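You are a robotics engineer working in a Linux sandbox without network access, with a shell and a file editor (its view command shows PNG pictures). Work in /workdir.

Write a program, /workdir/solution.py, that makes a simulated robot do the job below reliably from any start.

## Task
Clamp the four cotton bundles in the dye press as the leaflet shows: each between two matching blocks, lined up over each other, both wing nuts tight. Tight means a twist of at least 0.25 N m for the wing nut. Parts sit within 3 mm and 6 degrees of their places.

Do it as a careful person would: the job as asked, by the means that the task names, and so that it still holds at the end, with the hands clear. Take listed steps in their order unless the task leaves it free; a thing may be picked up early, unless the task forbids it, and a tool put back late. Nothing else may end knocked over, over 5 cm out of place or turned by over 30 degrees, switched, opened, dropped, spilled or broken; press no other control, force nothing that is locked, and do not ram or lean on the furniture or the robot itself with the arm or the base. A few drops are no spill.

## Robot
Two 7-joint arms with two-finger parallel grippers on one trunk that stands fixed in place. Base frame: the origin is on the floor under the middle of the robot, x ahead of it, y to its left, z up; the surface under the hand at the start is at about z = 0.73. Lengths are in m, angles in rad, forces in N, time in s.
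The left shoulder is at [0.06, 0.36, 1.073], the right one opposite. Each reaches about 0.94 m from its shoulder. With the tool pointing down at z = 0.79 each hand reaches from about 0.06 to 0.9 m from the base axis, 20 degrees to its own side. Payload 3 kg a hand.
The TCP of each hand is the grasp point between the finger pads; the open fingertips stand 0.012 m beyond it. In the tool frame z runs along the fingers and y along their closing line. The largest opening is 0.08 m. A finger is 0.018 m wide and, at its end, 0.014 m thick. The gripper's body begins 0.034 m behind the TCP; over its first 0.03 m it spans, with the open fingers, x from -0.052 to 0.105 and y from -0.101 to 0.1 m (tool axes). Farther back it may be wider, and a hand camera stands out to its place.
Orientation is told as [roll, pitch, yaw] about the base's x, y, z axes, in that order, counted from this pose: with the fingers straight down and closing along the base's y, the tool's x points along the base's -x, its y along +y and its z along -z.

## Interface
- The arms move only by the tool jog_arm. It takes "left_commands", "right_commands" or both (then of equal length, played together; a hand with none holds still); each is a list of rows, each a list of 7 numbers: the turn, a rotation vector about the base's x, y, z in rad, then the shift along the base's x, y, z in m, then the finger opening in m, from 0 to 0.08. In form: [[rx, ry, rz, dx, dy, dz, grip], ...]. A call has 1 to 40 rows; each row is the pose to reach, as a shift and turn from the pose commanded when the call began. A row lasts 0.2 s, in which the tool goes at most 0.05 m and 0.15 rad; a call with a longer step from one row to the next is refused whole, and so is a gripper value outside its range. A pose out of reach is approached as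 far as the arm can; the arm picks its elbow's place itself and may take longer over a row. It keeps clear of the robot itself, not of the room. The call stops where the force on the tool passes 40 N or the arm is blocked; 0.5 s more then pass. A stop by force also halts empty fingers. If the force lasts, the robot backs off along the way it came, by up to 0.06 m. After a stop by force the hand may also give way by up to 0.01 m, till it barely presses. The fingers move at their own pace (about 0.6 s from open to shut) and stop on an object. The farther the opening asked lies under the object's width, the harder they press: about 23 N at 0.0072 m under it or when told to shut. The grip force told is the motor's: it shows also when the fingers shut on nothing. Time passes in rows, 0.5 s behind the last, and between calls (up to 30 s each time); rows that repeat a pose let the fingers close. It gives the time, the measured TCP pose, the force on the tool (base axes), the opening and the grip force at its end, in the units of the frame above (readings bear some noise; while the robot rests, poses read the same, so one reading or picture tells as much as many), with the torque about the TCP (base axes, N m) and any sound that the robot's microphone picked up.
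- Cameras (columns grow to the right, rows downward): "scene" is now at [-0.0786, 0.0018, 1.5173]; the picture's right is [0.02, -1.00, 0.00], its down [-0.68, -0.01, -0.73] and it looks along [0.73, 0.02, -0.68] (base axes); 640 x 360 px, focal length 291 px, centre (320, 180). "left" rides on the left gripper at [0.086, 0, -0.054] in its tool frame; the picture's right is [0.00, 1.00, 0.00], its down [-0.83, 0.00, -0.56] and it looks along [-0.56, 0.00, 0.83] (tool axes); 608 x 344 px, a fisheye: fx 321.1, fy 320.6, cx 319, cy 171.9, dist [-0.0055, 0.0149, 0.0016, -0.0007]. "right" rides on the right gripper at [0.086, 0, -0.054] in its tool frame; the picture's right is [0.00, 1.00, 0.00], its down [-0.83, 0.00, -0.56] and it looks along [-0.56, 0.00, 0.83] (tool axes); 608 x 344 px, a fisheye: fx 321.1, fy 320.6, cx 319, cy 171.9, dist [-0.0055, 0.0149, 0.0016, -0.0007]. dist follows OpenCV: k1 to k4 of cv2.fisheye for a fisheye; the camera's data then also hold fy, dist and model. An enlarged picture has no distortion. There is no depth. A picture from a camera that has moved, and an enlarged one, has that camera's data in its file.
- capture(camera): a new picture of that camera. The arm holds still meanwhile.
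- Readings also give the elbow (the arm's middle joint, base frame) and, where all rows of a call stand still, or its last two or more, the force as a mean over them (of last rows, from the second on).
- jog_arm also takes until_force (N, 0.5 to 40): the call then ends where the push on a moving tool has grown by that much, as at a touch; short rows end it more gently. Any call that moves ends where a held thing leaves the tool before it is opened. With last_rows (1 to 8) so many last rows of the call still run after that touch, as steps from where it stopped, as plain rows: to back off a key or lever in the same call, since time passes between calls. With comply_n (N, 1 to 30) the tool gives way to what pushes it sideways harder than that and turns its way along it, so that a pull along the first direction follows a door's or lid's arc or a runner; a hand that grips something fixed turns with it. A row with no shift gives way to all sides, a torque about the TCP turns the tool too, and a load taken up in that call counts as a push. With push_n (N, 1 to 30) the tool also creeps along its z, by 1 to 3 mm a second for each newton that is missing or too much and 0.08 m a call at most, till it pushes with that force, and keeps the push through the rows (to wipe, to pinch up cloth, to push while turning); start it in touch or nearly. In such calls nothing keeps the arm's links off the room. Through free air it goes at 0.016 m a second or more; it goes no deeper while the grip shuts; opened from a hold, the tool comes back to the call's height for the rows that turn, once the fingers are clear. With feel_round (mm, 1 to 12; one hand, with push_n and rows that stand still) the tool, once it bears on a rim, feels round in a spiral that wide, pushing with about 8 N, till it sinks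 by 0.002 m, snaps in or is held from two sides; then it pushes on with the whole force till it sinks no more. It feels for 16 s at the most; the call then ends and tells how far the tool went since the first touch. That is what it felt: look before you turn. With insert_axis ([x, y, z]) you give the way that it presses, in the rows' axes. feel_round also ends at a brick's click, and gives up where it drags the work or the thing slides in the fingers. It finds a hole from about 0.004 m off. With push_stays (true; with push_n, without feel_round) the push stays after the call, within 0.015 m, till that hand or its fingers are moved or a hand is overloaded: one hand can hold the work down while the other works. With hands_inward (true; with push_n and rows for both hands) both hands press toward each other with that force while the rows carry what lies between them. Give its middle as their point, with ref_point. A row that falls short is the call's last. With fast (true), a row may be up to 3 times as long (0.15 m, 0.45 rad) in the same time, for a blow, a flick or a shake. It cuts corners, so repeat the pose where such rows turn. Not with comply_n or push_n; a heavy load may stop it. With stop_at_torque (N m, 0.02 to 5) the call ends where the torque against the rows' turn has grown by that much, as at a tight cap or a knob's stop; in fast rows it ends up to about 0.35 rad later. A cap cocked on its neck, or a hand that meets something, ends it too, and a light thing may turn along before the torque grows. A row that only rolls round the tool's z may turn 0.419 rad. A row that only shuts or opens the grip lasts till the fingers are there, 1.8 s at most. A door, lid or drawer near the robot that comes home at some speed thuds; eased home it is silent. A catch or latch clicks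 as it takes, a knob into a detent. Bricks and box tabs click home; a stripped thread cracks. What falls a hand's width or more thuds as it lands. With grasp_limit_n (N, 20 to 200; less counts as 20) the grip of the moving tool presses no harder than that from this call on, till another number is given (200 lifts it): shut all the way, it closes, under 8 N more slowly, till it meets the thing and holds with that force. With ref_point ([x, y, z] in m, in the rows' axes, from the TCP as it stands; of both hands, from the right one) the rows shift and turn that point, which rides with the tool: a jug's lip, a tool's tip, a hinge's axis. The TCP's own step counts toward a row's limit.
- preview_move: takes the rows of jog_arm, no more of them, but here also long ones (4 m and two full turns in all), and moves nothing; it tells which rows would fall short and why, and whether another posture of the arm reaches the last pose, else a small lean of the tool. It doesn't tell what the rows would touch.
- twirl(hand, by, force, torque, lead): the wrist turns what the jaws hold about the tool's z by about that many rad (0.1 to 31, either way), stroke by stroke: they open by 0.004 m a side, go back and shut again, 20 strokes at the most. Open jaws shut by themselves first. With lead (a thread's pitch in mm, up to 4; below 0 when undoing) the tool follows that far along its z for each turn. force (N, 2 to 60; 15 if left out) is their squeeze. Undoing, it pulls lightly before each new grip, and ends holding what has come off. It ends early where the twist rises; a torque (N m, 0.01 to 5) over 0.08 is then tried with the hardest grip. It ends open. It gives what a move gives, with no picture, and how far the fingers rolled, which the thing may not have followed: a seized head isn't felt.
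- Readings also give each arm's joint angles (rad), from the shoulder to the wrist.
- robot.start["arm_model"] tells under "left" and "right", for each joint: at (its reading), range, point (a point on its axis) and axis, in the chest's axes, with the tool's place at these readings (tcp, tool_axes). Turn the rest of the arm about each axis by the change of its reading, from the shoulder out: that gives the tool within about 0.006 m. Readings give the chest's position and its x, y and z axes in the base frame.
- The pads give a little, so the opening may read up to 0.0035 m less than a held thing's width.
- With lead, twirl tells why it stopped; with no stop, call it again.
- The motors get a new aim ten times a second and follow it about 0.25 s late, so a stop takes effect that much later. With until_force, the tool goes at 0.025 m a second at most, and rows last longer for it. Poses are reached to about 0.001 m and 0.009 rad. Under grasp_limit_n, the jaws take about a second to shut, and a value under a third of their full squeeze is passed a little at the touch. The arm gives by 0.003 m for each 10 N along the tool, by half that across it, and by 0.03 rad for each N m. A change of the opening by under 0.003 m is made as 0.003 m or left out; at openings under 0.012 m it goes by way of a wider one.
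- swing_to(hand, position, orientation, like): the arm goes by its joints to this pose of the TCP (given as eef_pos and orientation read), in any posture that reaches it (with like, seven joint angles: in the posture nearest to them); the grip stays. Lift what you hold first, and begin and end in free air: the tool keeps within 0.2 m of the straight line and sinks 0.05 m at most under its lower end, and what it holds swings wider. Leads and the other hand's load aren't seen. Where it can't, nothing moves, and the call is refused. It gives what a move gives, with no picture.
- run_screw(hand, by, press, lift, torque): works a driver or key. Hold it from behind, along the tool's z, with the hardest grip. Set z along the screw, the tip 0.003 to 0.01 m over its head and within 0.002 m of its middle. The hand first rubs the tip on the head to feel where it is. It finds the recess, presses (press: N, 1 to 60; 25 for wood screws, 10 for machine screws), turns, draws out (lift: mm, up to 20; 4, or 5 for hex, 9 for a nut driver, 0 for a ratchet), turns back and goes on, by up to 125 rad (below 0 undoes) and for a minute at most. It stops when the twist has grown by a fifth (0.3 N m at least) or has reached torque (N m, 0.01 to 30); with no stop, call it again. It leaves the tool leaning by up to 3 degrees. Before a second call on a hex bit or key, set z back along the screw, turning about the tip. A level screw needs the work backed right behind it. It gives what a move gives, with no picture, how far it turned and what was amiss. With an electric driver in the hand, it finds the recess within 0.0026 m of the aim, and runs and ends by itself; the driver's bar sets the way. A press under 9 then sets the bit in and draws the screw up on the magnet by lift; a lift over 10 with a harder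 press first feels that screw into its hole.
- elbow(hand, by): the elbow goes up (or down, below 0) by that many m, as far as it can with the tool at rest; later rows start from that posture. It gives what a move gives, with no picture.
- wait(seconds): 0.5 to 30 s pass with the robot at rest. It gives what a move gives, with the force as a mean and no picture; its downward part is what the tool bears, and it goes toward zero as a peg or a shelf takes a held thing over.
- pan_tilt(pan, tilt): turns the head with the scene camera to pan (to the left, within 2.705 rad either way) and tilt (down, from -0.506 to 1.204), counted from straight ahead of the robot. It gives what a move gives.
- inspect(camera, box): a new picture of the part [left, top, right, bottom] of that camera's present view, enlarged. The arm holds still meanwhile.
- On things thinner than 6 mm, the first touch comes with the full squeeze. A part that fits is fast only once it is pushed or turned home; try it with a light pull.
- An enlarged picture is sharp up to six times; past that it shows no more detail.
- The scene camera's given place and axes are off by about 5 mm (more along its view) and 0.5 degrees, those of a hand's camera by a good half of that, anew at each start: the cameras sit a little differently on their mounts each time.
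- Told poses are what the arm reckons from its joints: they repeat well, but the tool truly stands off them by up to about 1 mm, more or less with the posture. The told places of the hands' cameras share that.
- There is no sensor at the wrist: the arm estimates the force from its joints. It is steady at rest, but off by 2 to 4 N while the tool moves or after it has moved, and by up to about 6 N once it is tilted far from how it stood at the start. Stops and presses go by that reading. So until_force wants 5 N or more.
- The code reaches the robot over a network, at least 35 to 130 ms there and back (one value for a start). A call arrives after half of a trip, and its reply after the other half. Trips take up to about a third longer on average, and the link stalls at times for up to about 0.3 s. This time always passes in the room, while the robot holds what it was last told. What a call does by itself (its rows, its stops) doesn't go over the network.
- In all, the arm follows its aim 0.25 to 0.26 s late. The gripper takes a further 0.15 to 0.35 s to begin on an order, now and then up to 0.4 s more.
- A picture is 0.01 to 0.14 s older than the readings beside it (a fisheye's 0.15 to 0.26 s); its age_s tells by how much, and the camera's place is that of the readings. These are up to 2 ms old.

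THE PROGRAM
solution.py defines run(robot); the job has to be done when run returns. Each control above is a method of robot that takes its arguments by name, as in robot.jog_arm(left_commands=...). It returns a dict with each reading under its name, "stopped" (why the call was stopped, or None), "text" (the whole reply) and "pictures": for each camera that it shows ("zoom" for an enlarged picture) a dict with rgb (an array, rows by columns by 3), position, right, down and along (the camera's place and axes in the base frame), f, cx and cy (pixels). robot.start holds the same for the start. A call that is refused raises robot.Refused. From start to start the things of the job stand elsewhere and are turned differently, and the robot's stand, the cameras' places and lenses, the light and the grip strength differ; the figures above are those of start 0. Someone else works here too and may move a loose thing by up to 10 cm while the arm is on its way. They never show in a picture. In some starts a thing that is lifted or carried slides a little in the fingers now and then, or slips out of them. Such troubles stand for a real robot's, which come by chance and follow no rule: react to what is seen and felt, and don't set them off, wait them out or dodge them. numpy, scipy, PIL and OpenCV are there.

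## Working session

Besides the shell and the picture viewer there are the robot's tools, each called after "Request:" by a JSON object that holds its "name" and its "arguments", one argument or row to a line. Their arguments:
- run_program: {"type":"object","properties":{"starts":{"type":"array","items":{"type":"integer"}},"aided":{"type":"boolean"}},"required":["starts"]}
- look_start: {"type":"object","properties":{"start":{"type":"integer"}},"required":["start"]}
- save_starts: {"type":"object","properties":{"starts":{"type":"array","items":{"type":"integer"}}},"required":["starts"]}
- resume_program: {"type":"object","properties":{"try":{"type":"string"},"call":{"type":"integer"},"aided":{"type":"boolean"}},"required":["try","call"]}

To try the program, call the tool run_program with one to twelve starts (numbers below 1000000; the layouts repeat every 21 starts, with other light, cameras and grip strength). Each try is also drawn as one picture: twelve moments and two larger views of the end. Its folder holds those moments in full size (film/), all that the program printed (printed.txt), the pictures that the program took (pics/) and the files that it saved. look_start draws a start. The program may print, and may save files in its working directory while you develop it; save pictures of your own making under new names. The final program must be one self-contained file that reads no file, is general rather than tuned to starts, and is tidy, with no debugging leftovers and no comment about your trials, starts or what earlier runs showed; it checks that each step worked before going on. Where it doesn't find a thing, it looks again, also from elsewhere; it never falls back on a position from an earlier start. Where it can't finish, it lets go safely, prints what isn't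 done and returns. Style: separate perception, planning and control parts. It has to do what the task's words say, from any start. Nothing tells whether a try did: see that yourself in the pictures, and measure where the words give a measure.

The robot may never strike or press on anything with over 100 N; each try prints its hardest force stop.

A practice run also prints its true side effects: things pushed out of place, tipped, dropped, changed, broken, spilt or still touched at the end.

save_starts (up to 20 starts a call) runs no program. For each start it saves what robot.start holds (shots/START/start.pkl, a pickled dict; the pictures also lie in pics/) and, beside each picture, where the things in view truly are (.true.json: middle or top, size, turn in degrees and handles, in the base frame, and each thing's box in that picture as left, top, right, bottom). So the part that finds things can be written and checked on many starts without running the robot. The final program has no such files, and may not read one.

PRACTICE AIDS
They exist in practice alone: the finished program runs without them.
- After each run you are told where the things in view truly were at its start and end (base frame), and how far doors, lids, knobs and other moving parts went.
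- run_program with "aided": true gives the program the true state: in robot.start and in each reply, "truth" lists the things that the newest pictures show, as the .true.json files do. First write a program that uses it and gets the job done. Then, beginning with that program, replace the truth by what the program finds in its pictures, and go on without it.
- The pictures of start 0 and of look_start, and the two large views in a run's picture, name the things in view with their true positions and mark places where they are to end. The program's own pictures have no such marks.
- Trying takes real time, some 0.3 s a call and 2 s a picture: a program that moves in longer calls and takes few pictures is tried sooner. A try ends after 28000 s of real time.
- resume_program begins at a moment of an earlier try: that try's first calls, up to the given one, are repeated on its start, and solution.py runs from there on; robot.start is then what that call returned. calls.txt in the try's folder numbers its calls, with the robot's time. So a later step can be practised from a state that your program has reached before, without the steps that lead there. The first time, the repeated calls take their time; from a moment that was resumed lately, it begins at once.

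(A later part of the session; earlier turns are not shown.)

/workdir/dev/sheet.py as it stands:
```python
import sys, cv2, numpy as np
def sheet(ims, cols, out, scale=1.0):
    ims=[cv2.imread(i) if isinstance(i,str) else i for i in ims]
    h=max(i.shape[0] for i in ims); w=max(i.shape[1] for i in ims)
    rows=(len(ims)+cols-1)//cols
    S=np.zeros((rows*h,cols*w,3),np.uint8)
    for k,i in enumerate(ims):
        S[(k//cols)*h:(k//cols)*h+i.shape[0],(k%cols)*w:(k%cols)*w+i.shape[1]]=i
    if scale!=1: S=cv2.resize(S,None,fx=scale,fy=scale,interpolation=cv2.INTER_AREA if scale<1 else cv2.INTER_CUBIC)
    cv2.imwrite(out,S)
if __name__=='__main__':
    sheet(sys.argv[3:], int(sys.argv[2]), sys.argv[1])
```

```bash
cd /workdir; ls dev
```

```text
base0.py
bias.py
calib_10.pkl
calib_42.pkl
calib_45.pkl
calib_48.pkl
calib_49.pkl
calib_64.pkl
calib_65.pkl
calib_67.pkl
calib_72.pkl
calib_85.pkl
calib_91.pkl
calib_test.py
callof.py
calls.py
core0.py
curve.py
drop_sim.py
ed.py
ends.py
errstat.py
final_fit.py
final_v1.py
final_v2.py
fk.py
grab_views.py
judge.py
lights.py
measure.py
measure2.py
pics.py
plan_sim.py
queue.txt
rec.py
replay.py
resid.py
sheet.py
side.py
src_062
src_before_wind
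stats.py
t_fric.py
t_full.py
t_level.py
t_obs.py
t_probe.py
t_push.py
t_right.py
t_short.py
t_stack.py
t_survey.py
t_sweep.py
t_thread.py
t_topple.py
t_walk.py
t_watch.py
t_x.py
tops_test.py
tq.py
trace.py
ty.py
v_survey.py
x5.pkl
```

```bash
cd /workdir && sed -n 325,395p src/30_planning.py
```

```text
def best_stowing(part, bench, keep_clear=(), press=None):
    """A move out of the way, to where the part stays handy with the press at that pose."""
    later = replace(bench.without(part), press=bench.press if press is None else press)
    attitude = part.kind.lying if is_on_side(part.pose) else EYE
    return best_move(part, bench, lambda rest: stays_handy(rest, later), attitude, attitude, keep_clear)


def in_the_way(outlines, parts, margin):
    middles = np.array([part.middle for part in parts]).reshape(-1, 3)
    gaps = np.transpose([outline_gaps(middles, outline) for outline in outlines])
    return [part for part, row in zip(parts, gaps) if any(
        gap < 1.2 * part.kind.radius + margin and part.gap(outline) < margin for outline, gap in zip(outlines, row))]


# ---- Dragging and sweeping what can't be gripped where it lies

@dataclass
class Drag:
    """A corner of the shut fingers hooks into a plank's hole and pulls it along; the path is the tool's."""
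    part: Part
    hand: str
    path: list
    swept: list
    blockers: list


def hook_pose(hand, hole, side):
    """The tool pose with that corner of the shut fingers at the hole, leaning no more than it has to."""
    corner = np.array([-FINGER_WIDTH / 2, side * 0.0125, FINGER_TIP])
    upright = tool_pose(hole, bearing(hand, hole) + np.pi)
    tools = [upright @ pose(turn=(0, lean, 0)) @ pose(yaw=side * 0.28 / lean) @ pose(-corner)
             for lean in np.linspace(0.45, 0.78, 12)]
    return min(tools, key=lambda tool: strain(hand, tool) + 1.5 * tilt_of(tool @ DOWN))


def trailing(frame, end, way, trail):
    """The poses of a plank whose hole is pulled along the way, while it swings about a point that far behind."""
    hole, pivot = apply(frame, [(end * ROD_X, 0, 0), (end * (ROD_X - trail), 0, 0)])
    for spot in np.linspace(hole, hole + way, 2 + int(norm(way) / 0.02)):
        ahead = unit(spot - pivot)
        pivot = spot - trail * ahead
        yield pose(spot - ROD_X * ahead, np.arctan2(end * ahead[1], end * ahead[0]))


def is_passable(hand, path, surroundings):
    """Whether the shut hand can go along the path."""
    return all(strain(hand, tool) < np.inf and hand_gap(tool, 0, surroundings) > CLEARANCE
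               and clears_forearm(hand, tool, surroundings) for tool in path)


def drag_of(part, end, way, bench):
    """The drag by the hole at that end; None if it is out of reach or something fixed is in the way."""
    fixed, hole = replace(bench, loose=[]).surroundings(), apply(part.pose, (end * ROD_X, 0, part.kind.height))
    swept = [Part(part.kind, frame).footprint for trail in TRAILS for frame in trailing(part.pose, end, way, trail)]
    if in_the_way(swept[1:], [bench.base], 0.003):
        return None
    hand = nearer_hand(hole)
    for side in (-SIDE[hand], SIDE[hand]):
        path = [raised(hook_pose(hand, spot, side), -HOOK_DEPTH) for spot in np.linspace(hole, hole + way, 8)]
        if not bench.shuns(path[0]) and is_passable(hand, path, fixed):
            points = np.concatenate([apply(tool, HAND_POINTS) for tool in path])
            swept.append(hull(points[points[:, 2] < MAT_Z + NUT.height + 0.005]))
            return Drag(part, hand, path, swept, in_the_way(swept, bench.without(part).loose, 0.007))
    return None


def best_drag(part, bench):
    """The shortest drag, past the fewest other parts, after which a plank can be gripped with ease."""
    fixed = replace(bench, loose=[]).surroundings()

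    def is_handy(frame):
```

```bash
cd /workdir && cat src/50_job.py
```

```text
# ======================================================================================
# The job
# ======================================================================================

NUDGES = [(0, 0, 0), (0, 0, 0), (0.0012, 0, 0), (-0.0012, 0, 0), (0, 0.0012, 0), (0, -0.0012, 0)]
THREAD_PUSH = 8.0
NUT_OPENING = 0.05
TIGHT = 0.37  # N m: well over the twist asked
STALL = 0.58  # N m with the wrist's own friction: under what would turn the press on the mat
JUST_CLEAR = 0.0006  # a nut's height over its seat
MOST_SETBACKS, MOST_ACTIONS = 8, 30  # for one step of the leaflet


class Worker:
    """The robot at the bench: it moves its hands about and keeps track of where things are."""

    def __init__(self, robot):
        self.link = Link(robot)
        self.eyes = Eyes(self.link)
        self.arms = {hand: Arm(self.link, hand) for hand in HANDS}
        self.bench = Bench()

    def travel(self, hand, tool, opening=None):
        """Bring a hand to the pose over whatever is in the way, with the other one parked."""
        arm = self.arms[hand]
        for other in self.arms.values():
            if other is not arm or (arm.elbow_is_aside and not arm.load):
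                other.park()
        arm.opening = arm.opening if opening is None else opening
        waypoints = route(hand, arm.aim, tool, max(arm.width, arm.opening), arm.load, self.bench.surroundings())
        self.approach(arm, *waypoints)
        arm.steady()
        return arm

    def approach(self, arm, *waypoints):
        """Go through free air; a pose that the arm fails to get to is remembered."""
        try:
            arm.move(*waypoints, step=0.045 if tilt_of(waypoints[-1] @ DOWN) < 0.3 else 0.02)
        except Trouble:
            if arm.load is None or arm.is_holding:
                self.bench.snags.append(waypoints[-1])
            raise

    def clear_hands(self):
        """Put back what is held, let go and park both arms."""
        self.link.come_to_rest()
        for arm in self.arms.values():
            if arm.load and arm.is_holding:
                with suppress(Trouble):
                    self.travel(arm.hand, raised(arm.load.taken_at, HOVER))
                    arm.feel(raised(arm.load.taken_at, 0.001))
            arm.load = None
            if arm.is_holding:
                arm.grip(arm.width + SPARE_OPENING + 0.003)
        for arm in self.arms.values():
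            arm.park()

    def take_stock(self):
        """Find out where everything is, and whether the uppermost parts in the press are still in place."""
        self.clear_hands()
        view = self.review_press() if self.eyes.are_calibrated else self.get_bearings()
        self.seek_missing()  # first, as a part that has fallen on the press hides others
        missing = self.bench.missing
        check_tops(view, self.bench, 0.0005)
        if self.bench.missing != missing:
            self.seek_missing()

    def get_bearings(self):
        """Find the mat and the press, and calibrate all cameras on them."""
        mat = self.eyes.sight_mat()
        self.bench = Bench(mat.place)
        self.seek_missing()
        if self.bench.press is None:
            raise Trouble("the press isn't in view")
        self.clear_hands()
        sights, pads = [self.eyes.sight_press("scene", self.bench.press)], []
        press = sights[0].place
        for hand in HANDS:
            for turn in (1.2, -0.4):
                self.travel(hand, lookout(hand, press[:3, 3], turn), MAX_OPENING)
                sights.append(self.eyes.sight_press(hand, press))
            pads.append(self.eyes.sight_pads(hand))
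        either_way = [[sight.turned(yaw) for sight in sights] for yaw in (0, np.pi)]
        sights = max(either_way, key=lambda way: sum(sight.fit.support for sight in way))
        self.bench = Bench(*self.eyes.calibrate([mat, *sights, *pads]))

    def review_press(self):
        """Measure anew where the press stands; gives a view of it."""
        bench = self.bench
        hand = min(HANDS, key=lambda hand: norm((self.arms[hand].aim - bench.press)[:3, 3]))
        self.travel(hand, lookout(hand, bench.press[:3, 3], -0.4, height=0.38), MAX_OPENING)
        bench.press = find_press(self.eyes.look_at(hand, bench.press_body, margin=0.08), bench)
        view = self.eyes.look_at(hand, bench.press_body)
        bench.press = follow_press(view, bench)
        return view

    def seek_missing(self):
        """Survey the bench with the scene camera, then with the hands' cameras while something is missing."""
        bench, wanted = self.bench, self.bench.missing
        self.clear_hands()
        self.eyes.survey("scene", bench)
        for turn, hand, aside in product((0, 1.4, 2.6), HANDS[::-1], (0.06, 0.33)):
            if not bench.missing or (BASE in wanted and BASE not in bench.missing):
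                return
            log("missing", [kind.name for kind in bench.missing])
            spot = apply(bench.mat, (0.04 * (turn - 1.4), aside * SIDE[hand], 0))
            self.travel(hand, lookout(hand, spot, turn), MAX_OPENING)
            self.eyes.survey(hand, bench)
            if bench.missing and BASE not in wanted and turn and aside < 0.1:
                view = self.eyes.look_at(hand, bench.press_body)
                for stray in filter(None, (find_stray(view, kind, bench) for kind in bench.missing)):
                    bench.add(stray)


class Mover(Worker):
    """Picks parts up and moves them, and the press, about the bench."""

    def take(self, transfer):
        hold, kind, bench = transfer.take, transfer.part.kind, self.bench
        lift = clearing_height(transfer.part, bench.press)
        arm = self.travel(hold.hand, raised(hold.tool, max(lift, viewing_height(kind))), hold.opening)
        bench.loose.remove(transfer.part)
        part = Part(kind, hold.pose)
        part.pose = find_again(self.eyes.look_at(arm.hand, part.body), part, bench.bodies())
        tool = unrolled(part.pose) @ hold.grip.tool
        self.approach(arm, tool @ pose((0, 0, -kind.height - 0.003)))
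        arm.feel(tool, creep=0)
        if norm((arm.tool - tool)[:3, 3]) > 0.003:
            bench.snags.append(tool)
            raise Trouble(f"the fingers met something beside the {kind.name}")
        arm.seize(hold.grip.width, kind.name)
        view = self.eyes.look_at(arm.hand, part.body)
        part.pose = find_again(view, part, bench.bodies()[:1], 0.003)
        seeming = find_again(view, part, bench.bodies()[:1], 0.001, [UNSURE])
        arm.load = Load(kind, inv(view.tool) @ part.pose, inv(view.tool) @ seeming, tool)
        arm.move(raised(arm.aim, lift), step=0.02)
        return arm

    def relocate(self, transfer):
        put, kind = transfer.put, transfer.part.kind
        arm = self.take(transfer)
        self.travel(arm.hand, raised(put.tool, HOVER))
        follow_load(self.eyes.look_at_load(arm), arm.load)
        sag = Part(kind, put.pose).bottom - Part(kind, put.tool @ arm.load.pose).bottom
        arm.move(raised(put.tool, sag + 0.02))
        arm.feel(raised(put.tool, sag))
        arm.release(put.opening, viewing_height(kind))
        part = Part(kind, settled(put.pose, self.bench.mat))
        view = self.eyes.look_at(arm.hand, part.body, margin=0.025)
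        yaws = 0.4 * np.arange(-3, 4) if kind is NUT else (0,)  # a nut spins as it tips upright
        part.pose = find_again(view, part, self.bench.bodies(), 0.02, yaws=yaws)
        self.bench.loose.append(part)

    def drag(self, drag):
        part = drag.part
        arm = self.travel(drag.hand, raised(drag.path[0], HOVER), 0)
        self.bench.loose.remove(part)
        seen = find_again(self.eyes.look_at(arm.hand, part.body), part, self.bench.bodies())
        path = [seen @ inv(part.pose) @ tool for tool in drag.path]
        self.approach(arm, raised(path[0], 2 * HOOK_DEPTH))
        arm.move(path[0], step=0.003)
        log("pressing", arm.force, (arm.tool - arm.aim)[:3, 3] * 1000)
        arm.move(*path[1:], step=0.008)
        log("dragged", arm.force, (arm.tool - arm.aim)[:3, 3] * 1000)
        arm.move(raised(arm.aim, HOVER))
        self.seek_missing()

    def sweep(self, sweep):
        start, end = sweep.path[0], sweep.path[-1]
        arm = self.travel(sweep.hand, raised(start, HOVER), 0)
        self.bench.loose.remove(sweep.part)
        if not arm.feel(start):
            arm.feel(end, force=12, creep=0)
        log("swept", arm.force, (arm.tool - end)[:3, 3] * 1000)
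        arm.move(raised(arm.aim, HOVER), step=0.02)
        self.seek_missing()

    def walk(self, walk):
        for stride in walk.strides:
            plan = stride.tool_path(self.bench.press, self.bench.stack)
            if plan is None:
                break
            hand, path = plan
            arm = self.travel(hand, raised(path[0], 0.06), ROD_OPENING)
            arm.move(path[0], step=0.02)
            arm.seize(2 * ROD_RADIUS, "rod")
            arm.move(raised(path[0], 0.01), step=0.004)
            log("lifted", arm.force, (arm.tool - arm.aim)[:3, 3] * 1000)
            arm.move(*[raised(frame, 0.01) for frame in path], step=0.01, turn_step=0.05)
            log("swung", arm.force, (arm.tool - arm.aim)[:3, 3] * 1000)
            arm.move(path[-1], step=0.004)
            arm.release(ROD_OPENING, 0.06)
            self.bench.press = stride.poses(self.bench.press)[-1]
            if stride is not walk.strides[-1]:
                self.review_press()
        self.take_stock()


class Fitter(Mover):
    """Fits the parts into the press."""

    def mount(self, transfer, slack):
        """Fit a part; with more slack, the parts count as in place a little farther off."""
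        step, bench, hand = transfer.step, self.bench, transfer.take.hand
        place = inv(bench.press) @ transfer.put.pose
        if step.kind in PLANKS:  # once it is held, it hides the press from the hand's camera
            self.travel(hand, raised(transfer.put.tool, entry_height(step) + 0.06), MAX_OPENING)
            view = self.eyes.look_at(hand, bench.press_body)
            bench.press = follow_press(view, bench)
            self.check_under(step, view, slack)
        arm = self.take(transfer)
        insert = self.start_nut if step.kind is NUT else self.lower
        if not any(insert(arm, step, self.line_up(arm, step, place, slack) @ pose(nudge) @ place) for nudge in NUDGES):
            raise Trouble(f"the {step.kind.name} doesn't go into its place")
        arm.release(transfer.put.opening, viewing_height(step.kind))
        bench.stack.append(step)
        if step.kind is NUT:
            self.see_nut(arm, step)
            return
        view = self.eyes.look_at(hand, *(bench.placed(top).body for top in bench.tops), margin=0.02)
        check_tops(view, bench, slack)
        if step not in bench.stack and step.kind in bench.missing:
            raise Trouble(f"the {step.kind.name} didn't stay in its place")

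    def check_under(self, step, view, slack, hiders=()):
        count = len(self.bench.stack)
        check_tops(view, self.bench, slack + 0.0005, hiders)
        if len(self.bench.stack) < count:
            raise Trouble(f"what the {step.kind.name} is to lie on has been moved")

    def line_up(self, arm, step, place, slack):
        """Bring the load over its place and check what it will cover; gives the pose of the press to aim by."""
        bench, load = self.bench, arm.load
        lift = clearing_height(bench.placed(step), bench.press)
        self.travel(arm.hand, load.tool_for(bench.press @ place, lift))
        view = self.eyes.look_at_load(arm, bench.press_body)
        follow_load(view, load)
        held, hand = Part(load.kind, view.tool @ load.pose), (hand_shape(arm.width), view.tool)
        if step.kind in PLANKS:  # only the scene camera shows well where its holes are along the press
            view = self.eyes.look_at("scene", bench.press_body, held.body)
            view.shift(bench.press @ inv(follow_press(view, bench, hiders=[held.body, hand])))
            miss = inv(bench.press) @ (held.pose - find_again(view, held, [hand], 0.005))
            press, slack = bench.press @ pose((miss[0, 3], 0, 0)), slack + 0.0003
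        else:
            press = bench.press = follow_press(view, bench, hiders=[held.body])
        self.check_under(step, view, slack, [held.body, hand])
        if landmark_of(step) is None:
            return press
        arm.move(load.tool_for(press @ place, min(lift, entry_height(step) + 0.012)))
        view = self.eyes.look_at_load(arm, (load.kind.shape, raised(press @ place, entry_height(step) - 0.01)))
        follow_load(view, load)
        return follow_press(view, bench, landmark_of(step), [(load.kind.shape, view.tool @ load.pose)])

    def height_over(self, arm, goal):
        return (arm.tool @ arm.load.pose - goal)[2, 3]

    def lower(self, arm, step, goal):
        """Lower the load to the goal; gives whether it got there."""
        load = arm.load
        arm.move(load.tool_for(goal, entry_height(step) + 0.003))
        if step.kind in PLANKS:  # a rod's tip would tilt it in the fingers before any force is felt
            touched = arm.feel(load.tool_for(goal, entry_height(step) - 0.008), creep=0.011)
            if follow_load(self.eyes.look_at_load(arm), load) or touched:
                return False
        arm.feel(load.tool_for(goal, -0.0008), creep=0.009)
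        log("lowered", self.height_over(arm, goal), arm.force)
        if self.height_over(arm, goal) > 0.002:
            follow_load(self.eyes.look_at_load(arm), load)
        return self.height_over(arm, goal) < 0.0025

    def start_nut(self, arm, step, seat):
        """Set the held nut on its rod and turn it under a push; gives whether it went on."""
        tip = raised(seat, entry_height(step))
        axis = tip[:3, 3]
        arm.move(arm.load.tool_for(tip, 0.004))
        arm.move(swung(arm.aim, axis, middle_yaw(arm.hand, axis) + 2.6 - yaw_and_lean(arm.hand, arm.aim)[0]))
        arm.feel(raised(arm.aim, -0.012), force=5, creep=0.012)
        log("nut set", self.height_over(arm, tip), arm.force)
        arm.turn(-5.2, axis, THREAD_PUSH)
        log("nut turned", self.height_over(arm, tip), arm.force, arm.torque)
        if self.height_over(arm, tip) > -0.0035:
            follow_load(self.eyes.look_at_load(arm), arm.load)
        if self.height_over(arm, tip) < -0.0035:
            return True
        arm.turn(5.2, axis)
        return False

    def see_nut(self, arm, step):
        """The pose of the nut of that step; one that has come off is missing from then on."""
        seat = self.bench.placed(step)
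        nut = find_nut(self.eyes.look_at(arm.hand, seat.body, margin=0.015), seat.pose)
        if nut is None:
            self.bench.stack.remove(step)
            raise Trouble("the wing nut isn't on its rod")
        return levelled(nut)

    def visit_nut(self, step):
        """Bring the open fingers over a nut; gives the arm and the nut's pose."""
        bench = self.bench
        axis = bench.placed(step).pose[:3, 3]
        hand = nearer_hand(axis)
        arm = self.travel(hand, tool_pose(axis + UP * 0.06, bearing(hand, axis)), NUT_OPENING)
        bench.press = follow_press(self.eyes.look_at(hand, bench.press_body), bench)
        nut = self.see_nut(arm, step)
        arm.move(raised(plan_stroke(hand, nut)[0], 0.03))
        return arm, nut

    def reach_hub(self, arm, nut, angle):
        """Set the open fingers around a nut's hub; gives how much of the clockwise angle they can turn from there."""
        start, angle = plan_stroke(arm.hand, nut, angle)
        arm.move(pose((start - arm.aim)[:3, 3]) @ arm.aim)
        arm.turn(yaw_and_lean(arm.hand, start)[0] - yaw_and_lean(arm.hand, arm.aim)[0])
        arm.steady()
        return angle

    def push_on(self, arm, nut):
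        """Turn a nut under a push, for it to take the thread."""
        angle = self.reach_hub(arm, nut, np.pi)
        arm.seize(2 * HUB_RADIUS, NUT.name)
        arm.turn(-angle, push=THREAD_PUSH)
        arm.grip(NUT_OPENING)

    def screw_down(self, step, height=-np.inf):
        """Turn a nut down in half turns, to that height over its seat or till it resists."""
        arm, nut = self.visit_nut(step)
        seat, last_seen = self.bench.placed(step).pose[2, 3], nut
        for count in range(1, 31):
            angle = min(np.pi, 2 * np.pi * (nut[2, 3] - seat - height) / THREAD_PITCH)
            if angle < 0.2:
                break
            angle = self.reach_hub(arm, nut, angle)
            log("wind", arm.hand, "%.2f %.2f" % ((nut[2, 3] - seat) * 1000, angle))
            if arm.wind(angle, STALL):
                self.bench.clamping.append(step)
                break
            nut = screwed(nut, angle)
            if count % 3 == 0:
                seen = self.see_nut(arm, step)
                if seen[2, 3] > last_seen[2, 3] - 0.0006:
                    if seen[2, 3] - seat > 0.004:
                        self.push_on(arm, seen)
                    nut = seen = self.see_nut(arm, step)
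                nut, last_seen = pose((*nut[:2, 3], (nut + seen)[2, 3] / 2), yaw_of(seen)), seen
        else:
            raise Trouble("the wing nut doesn't run down its thread")
        arm.move(raised(arm.aim, HOVER))

    def is_tight(self, step):
        """Try a nut in small steps; its twist is what falls away as the fingers open."""
        arm, nut = self.visit_nut(step)
        self.reach_hub(arm, nut, 1.0)
        idle = arm.torque
        arm.seize(2 * HUB_RADIUS, NUT.name)
        for angle in (0.24, 0.09, 0.09, 0.12, 0.12, 0.12):
            arm.turn(-angle)
            log("twist", "%.2f" % (arm.torque - idle))
            if arm.torque - idle > 1.2 * TIGHT:
                break
        torque = arm.torque
        arm.grip(NUT_OPENING)
        twist = torque - (idle + arm.torque) / 2
        log("withstood", "%.2f" % twist)
        arm.move(raised(arm.aim, HOVER))
        return twist > TIGHT

    def tighten(self):
        """Bring one nut just over its washer, clamp with the other one and then with the first, and try both.

        The bar has to come down level and the clamping has to be brisk: a pile that is held only lightly creeps away.
        """
        bench, nuts = self.bench, [step for step in STEPS if step.kind is NUT]
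        if not bench.clamping:
            self.screw_down(nuts[1], JUST_CLEAR)
        for _ in range(5):
            for step in nuts:
                if step not in bench.clamping:
                    self.screw_down(step)
            bench.clamping = [step for step in nuts if self.is_tight(step)]
            if bench.clamping == nuts:
                return
        raise Trouble("the wing nuts don't get tight")

    def sees_all_bundles(self):
        self.clear_hands()
        return shows_all_bundles(self.eyes.look_at("scene", self.bench.press_body), self.bench)


def work(fitter):
    """Work through the leaflet; after a trouble, look again and go on. Gives what isn't done."""
    setbacks, actions, mounts = Counter(), Counter(), Counter()
    is_sure = False
    while True:
        stage = len(fitter.bench.stack)
        actions[stage] += 1
        if setbacks[stage] > MOST_SETBACKS or actions[stage] > MOST_ACTIONS:
            return [f"fitting a {step.kind.name}" for step in fitter.bench.to_do] + ["tightening the wing nuts"]
        try:
            if not is_sure:
                fitter.take_stock()
                is_sure = True
            log("STATE", fitter)
            if not fitter.bench.to_do:
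                fitter.tighten()
                return [] if fitter.sees_all_bundles() else ["clamping a bundle that has left the press"]
            action = next_action(fitter.bench)
            log("ACTION", action)
            if action is None:
                fitter.bench.loose.clear()
                raise Trouble(f"no way to get the {fitter.bench.to_do[0].kind.name} to its place")
            if isinstance(action, Walk):
                fitter.walk(action)
            elif isinstance(action, Drag):
                fitter.drag(action)
            elif isinstance(action, Sweep):
                fitter.sweep(action)
            elif action.step is None:
                fitter.relocate(action)
            else:
                mounts[action.step] += 1
                fitter.mount(action, slack=0.0003 * (mounts[action.step] - 1))
        except (Trouble, ValueError, cv2.error) as trouble:  # the last two from a view with nothing to measure
            print(f"Looking again: {trouble}")
            log("TROUBLE", trouble, "" if isinstance(trouble, Trouble) else traceback.format_exc()[-200:])
            setbacks[stage] += 1
            is_sure = False


def run(robot):
    fitter = Fitter(robot)
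    try:
        undone = work(fitter)
    finally:
        with suppress(Trouble):
            fitter.clear_hands()
    if undone:
        print(f"Not done: {', '.join(undone)}.")
    else:
        print("Done: the bundles are clamped and both wing nuts are tight.")
```

```bash
cd /workdir && cat dev/plan_sim.py; cat dev/replay.py; cat build.sh; cat dev/t_full.py; diff -r /tmp/src_v2 src
```

```text
import sys,json,time,numpy as np,cv2
sys.path.insert(0,'/workdir'); sys.path.insert(0,'/workdir/dev')
from solution import *
from sheet import sheet
np.set_printoptions(precision=3,suppress=True,linewidth=200)
K={k.name:k for k in BLOCKS+(BOARD,BAR,BUNDLE)}
def truth(i):
    th={}
    for c in ('scene','left','right'):
        for t in json.load(open(f'/workdir/shots/{i}/pics/000_{c}.true.json'))['things']: th[(t['name'],tuple(t['centre']))]=t
    return list(th.values())
def layout(i,seed=0):
    rng=np.random.default_rng(i*100+seed)
    th=truth(i if i<10 else int(rng.integers(10)))
    P=lambda t:pose((*t['centre'][:2],MAT_Z),np.radians(t['yaw']))
    loose=[Part(K[t['name']],P(t)) for t in th if t['name'] in K]
    press=P(th[0]); a,b=loose[0].pose,loose[1].pose
    mat=pose((a+b)[:3,3]/2,yaw_of(a)+np.pi/2)@pose((-0.095,0,0))
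    if i>=10:
        T=pose((rng.uniform(0.63,0.855),rng.uniform(-0.06,0.06),MAT_Z),rng.uniform(-.03,.03))@inv(mat)
        mat,press=T@mat,T@press
        for p in loose: p.pose=T@p.pose
    bench=Bench(mat,press,[],loose)
    for k in (WASHER,WASHER,NUT,NUT):
        while True:
            p=Part(k,mat@pose((rng.uniform(-0.17,-0.03) if k is WASHER else rng.uniform(-0.13,-0.09),rng.uniform(-0.16,0.14 if k is WASHER else 0.03),0),rng.uniform(-3.14,3.14))@(NUT.lying if k is NUT and rng.random()<0.6 else EYE))
            if min(o.gap(p.footprint) for o in [bench.base,*bench.loose])>0.003 and p.gap(bench.base.footprint)>0: break
        bench.loose.append(p)
    return bench
def draw(bench,extra=(),label=''):
    im=np.full((300,520,3),255,np.uint8); c=bench.mat[:2,3]
    px=lambda o:np.c_[260-(o[:,1]-c[1])*520,150-(o[:,0]-c[0])*520].round().astype(np.int32)
    cv2.polylines(im,[px(apply(bench.mat,with_z(rectangle(*MAT_SIZE),0)))],True,(0,150,0))
    for o in extra: cv2.polylines(im,[px(o)],True,(255,200,200))
    for p in [bench.base,*bench.loose]: cv2.polylines(im,[px(p.footprint)],True,(0,0,200) if p.kind in(NUT,WASHER) else (0,0,0))
    cv2.putText(im,label,(4,16),0,0.5,(0,0,0)); return im
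def simulate(i,seed=0,ims=None,b=None):
    b=b or layout(i,seed); out=[]; T=[]; p0=b.press.copy()
    if ims is not None: ims.append(draw(b,label=str(i)))
    for n in range(70):
        if not b.to_do: break
        t=time.time(); a=next_action(b); T.append(time.time()-t)
        if a is None: out.append('STUCK '+b.to_do[0].kind.name); break
        if isinstance(a,Walk):
            for s in a.strides: b.press=s.poses(b.press)[-1]
            out.append('WALK(%.3f,%.3f,%d)'%(*b.press[:2,3],np.degrees(yaw_of(b.press))))
            if ims is not None: ims.append(draw(b,a.swept,'walk'))
        elif isinstance(a,Drag): 
            way=(a.path[-1]-a.path[0])[:3,3]*[1,1,0]; end=np.sign(apply(inv(a.part.pose),a.path[0][:3,3])[0])
            a.part.pose=[*trailing(a.part.pose,end,way,TRAILS[0])][-1]; out.append('DRAG-%s%d'%(a.part.kind.name[:3],norm(way)*1000))
            if ims is not None: ims.append(draw(b,a.swept,'drag'))
        elif isinstance(a,Sweep): a.part.pose=pose((a.path[-1]-a.path[0])[:3,3])@a.part.pose; out.append('SWEEP')
        elif a.step: b.loose.remove(a.part); b.stack.append(a.step); out.append(a.take.hand[0].upper())
        else:
            a.part.pose=settled(a.put.pose,b.mat); out.append('(%s:%s%s)'%(a.take.hand[0],a.part.kind.name[:3],'' if a.take.grip.is_firm else '*'))
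    if ims is not None and b.to_do: ims.append(draw(b,label='stuck'))
    print(i,p0[:2,3],'%d'%np.degrees(yaw_of(p0)),'n',len(out),'t %.0f/%.0f'%(max(T),sum(T)),' '.join(out),flush=True)
    return b
if __name__=='__main__':
    ims=[]
    for i in eval(sys.argv[1]): simulate(i,0,ims)
    sheet(ims,4,'/tmp/s.png')
"""offline replay of a recorded run: R=Replay('runs/009_start4'); S.main(R)"""
import sys, pickle, cv2, numpy as np
sys.path.insert(0,'/workdir'); sys.path.insert(0,'/workdir/dev')
import solution as S
from sheet import sheet
class End(BaseException): pass
import functools
@functools.lru_cache(1)
def load(folder):
    f=open(folder+'/rec.pkl','rb'); start=pickle.load(f); log=[]
    while True:
        try: log.append(pickle.load(f))
        except Exception: break
    return start,log
def decode(o):
    o=dict(o); o['pictures']={c:{**p,'rgb':cv2.imdecode(p['rgb'],1)} for c,p in o['pictures'].items()}; return o
class Replay:
    class Refused(Exception): pass
    def __init__(s,folder,stop=None,strict=False):
        s.start,s.log=load(folder); s.n=0; s.stop=stop; s.strict=strict; s.truth=s.start.get('truth')
    def __getattr__(s,name):
        def f(**kw):
            if s.n>=len(s.log) or s.n==s.stop: raise End('end of log')
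            n,k,o=s.log[s.n]
            if n!=name or k.get('camera')!=kw.get('camera'): raise End(f'diverged at {s.n+1}: {name} vs {n}')
            if 'box' in k and np.abs(np.array(k['box'])-kw['box']).max()>12: print('box differs at',s.n+1,k['box'],kw['box'])
            s.n+=1
            if isinstance(o,str): raise s.Refused(o)
            if o.get('truth'): s.truth=o['truth']
            return decode(o)
        return f
def draw(view,bodies,hiders=(),scale=1,colour=(255,0,255),img=None,label=None):
    if img is None:
        img=np.ascontiguousarray(np.clip(view.rgb,0,255).astype(np.uint8)[:,:,::-1])
        if scale!=1: img=cv2.resize(img,None,fx=scale,fy=scale,interpolation=cv2.INTER_CUBIC)
    for shape,T in bodies:
        _,px,_=view.outline(shape,T,hiders)
        for u in px: cv2.circle(img,tuple(np.round(((u+.5)*scale-.5)*16).astype(int).tolist()),12,colour,-1,cv2.LINE_AA,4)
    if label: cv2.putText(img,label,(4,16),0,0.55,(0,255,255),1,cv2.LINE_AA)
    return img
CALLS=[]
def spy():
    """record every locate() call: (view, shape, guesses, fit, hiders)"""
    orig,oref,depth=S.locate,S.refine,[0]
    def note(e):
        CALLS.append(e)
        if getattr(S,'job',None): MARKS.setdefault(S.job.link.robot.n,[]).append(e)
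    def locate(view,shape,guesses,span,*a,**k):
        depth[0]+=1; fit=orig(view,shape,guesses,span,*a,**k); depth[0]-=1
        note((view,shape,guesses,fit,k.get('hiders',a[1] if len(a)>1 else ()))); return fit
    def refine(view,shape,start,reach,*a,**k):
        fit=oref(view,shape,start,reach,*a,**k)
        if not depth[0]: note((view,shape,[start],fit,k.get('hiders',a[1] if len(a)>1 else ())))
        return fit
    S.locate=locate; S.refine=refine
def lenient():
    """replay with changed code: the aim follows the recorded tool pose"""
    of=S.Arm.follow
    def follow(s,poses,**k):
        r=of(s,poses,**k); s.aim=s.tool
        return None if r and 'fell short of its aim' in r else r
    S.Arm.follow=follow
def state(folder,n):
    R=Replay(folder); job=S.restore(R,f'{folder}/state_{n}.pkl'); S.job=job; R.n=n
    for _,_,o in R.log[:n]:
        if not isinstance(o,str): job.link.readings.update(o)
    import gzip
    for h,(aim,op) in pickle.load(gzip.open(f'{folder}/state_{n}.pkl','rb'))['arms'].items(): job.arms[h].aim=aim
    return job
np.set_printoptions(precision=4,suppress=True,linewidth=200)
MARKS={}
def rerun(folder,stop=None,quiet=False):
    """replay a run with the present code; MARKS[n] lists the locate calls made after call n"""
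    lenient(); spy(); S.save=lambda j:None; R=Replay(folder,stop)
    if quiet: S.log=lambda *a:None
    try: S.main(R)
    except BaseException as e: print('END',repr(e),R.n)
    return R
def show(ns,cols=3,scale=0.7):
    ims=[]
    for n in ns:
        im=None
        for (v,sh,g,f,h),c in zip(MARKS[n],((255,0,255),(0,255,255),(255,255,0),(0,0,255))): im=draw(v,[(sh,f.pose)],h,img=im,colour=c,label=str(n))
        ims.append(im)
    sheet(ims,cols,'/tmp/s.png',scale)
#!/bin/bash
cd /workdir
if [ -n "$1" ]; then cat src/*.py dev/rec.py "$@" > solution.py; else cat src/*.py | grep -v '^ *log(' > solution.py; fi
python3 -c "import solution"
MOST_SETBACKS=3
diff -r /tmp/src_v2/20_perception.py src/20_perception.py
406a407,411
>     def is_new(fit):
>         middle = Part(kind, fit.pose).middle
>         known = [part.middle for part in [*bench.loose, *map(bench.placed, bench.tops)] if part.kind is kind]
>         return all(norm(view.along_rays(middle, other[2]) - other) > 0.01 for other in known)
> 
414c419
<     best = max(fits, key=lambda fit: fit.evidence)
---
>     best = max(filter(is_new, fits), key=lambda fit: fit.evidence, default=Fit(bench.press, 100, 0))
diff -r /tmp/src_v2/30_planning.py src/30_planning.py
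114c114
<     """Whether the forearm, which bulges to the left at the wrist, is clear; it only comes low when the tool leans."""
---
>     """Whether the forearm, which bulges inward at the wrist, is clear; it only comes low when the tool leans."""
119c119
<     axes = [unit(elbow - wrist), np.cross(ahead, tool[:3, 2])]
---
>     axes = [unit(elbow - wrist), SIDE[hand] * np.cross(tool[:3, 2], ahead)]
diff -r /tmp/src_v2/50_job.py src/50_job.py
30a31,36
>         self.approach(arm, *waypoints)
>         arm.steady()
>         return arm
> 
>     def approach(self, arm, *waypoints):
>         """Go through free air; a pose that the arm fails to get to is remembered."""
32c38
<             arm.move(*waypoints, step=0.045 if tilt_of(tool @ DOWN) < 0.3 else 0.02)
---
>             arm.move(*waypoints, step=0.045 if tilt_of(waypoints[-1] @ DOWN) < 0.3 else 0.02)
35c41
<                 self.bench.snags.append(tool)
---
>                 self.bench.snags.append(waypoints[-1])
37,38d42
<         arm.steady()
<         return arm
54a59
>         """Find out where everything is, and whether the uppermost parts in the press are still in place."""
56,60c61,66
<         if self.eyes.are_calibrated:
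<             self.review_press()
<         else:
<             self.get_bearings()
<         self.seek_missing()
---
>         view = self.review_press() if self.eyes.are_calibrated else self.get_bearings()
>         self.seek_missing()  # first, as a part that has fallen on the press hides others
>         missing = self.bench.missing
>         check_tops(view, self.bench, 0.0005)
>         if self.bench.missing != missing:
>             self.seek_missing()
82c88
<         """Measure anew where the press stands and whether its uppermost parts are in place."""
---
>         """Measure anew where the press stands; gives a view of it."""
89c95
<         check_tops(view, bench, 0.0005)
---
>         return view
120c126
<         arm.move(tool @ pose((0, 0, -kind.height - 0.003)))
---
>         self.approach(arm, tool @ pose((0, 0, -kind.height - 0.003)))
122a129
>             bench.snags.append(tool)
153c160
<         arm.move(raised(path[0], 2 * HOOK_DEPTH), step=0.02)
---
>         self.approach(arm, raised(path[0], 2 * HOOK_DEPTH))
187,188c194,196
<             self.review_press()
<         self.seek_missing()
---
>             if stride is not walk.strides[-1]:
>                 self.review_press()
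>         self.take_stock()
```

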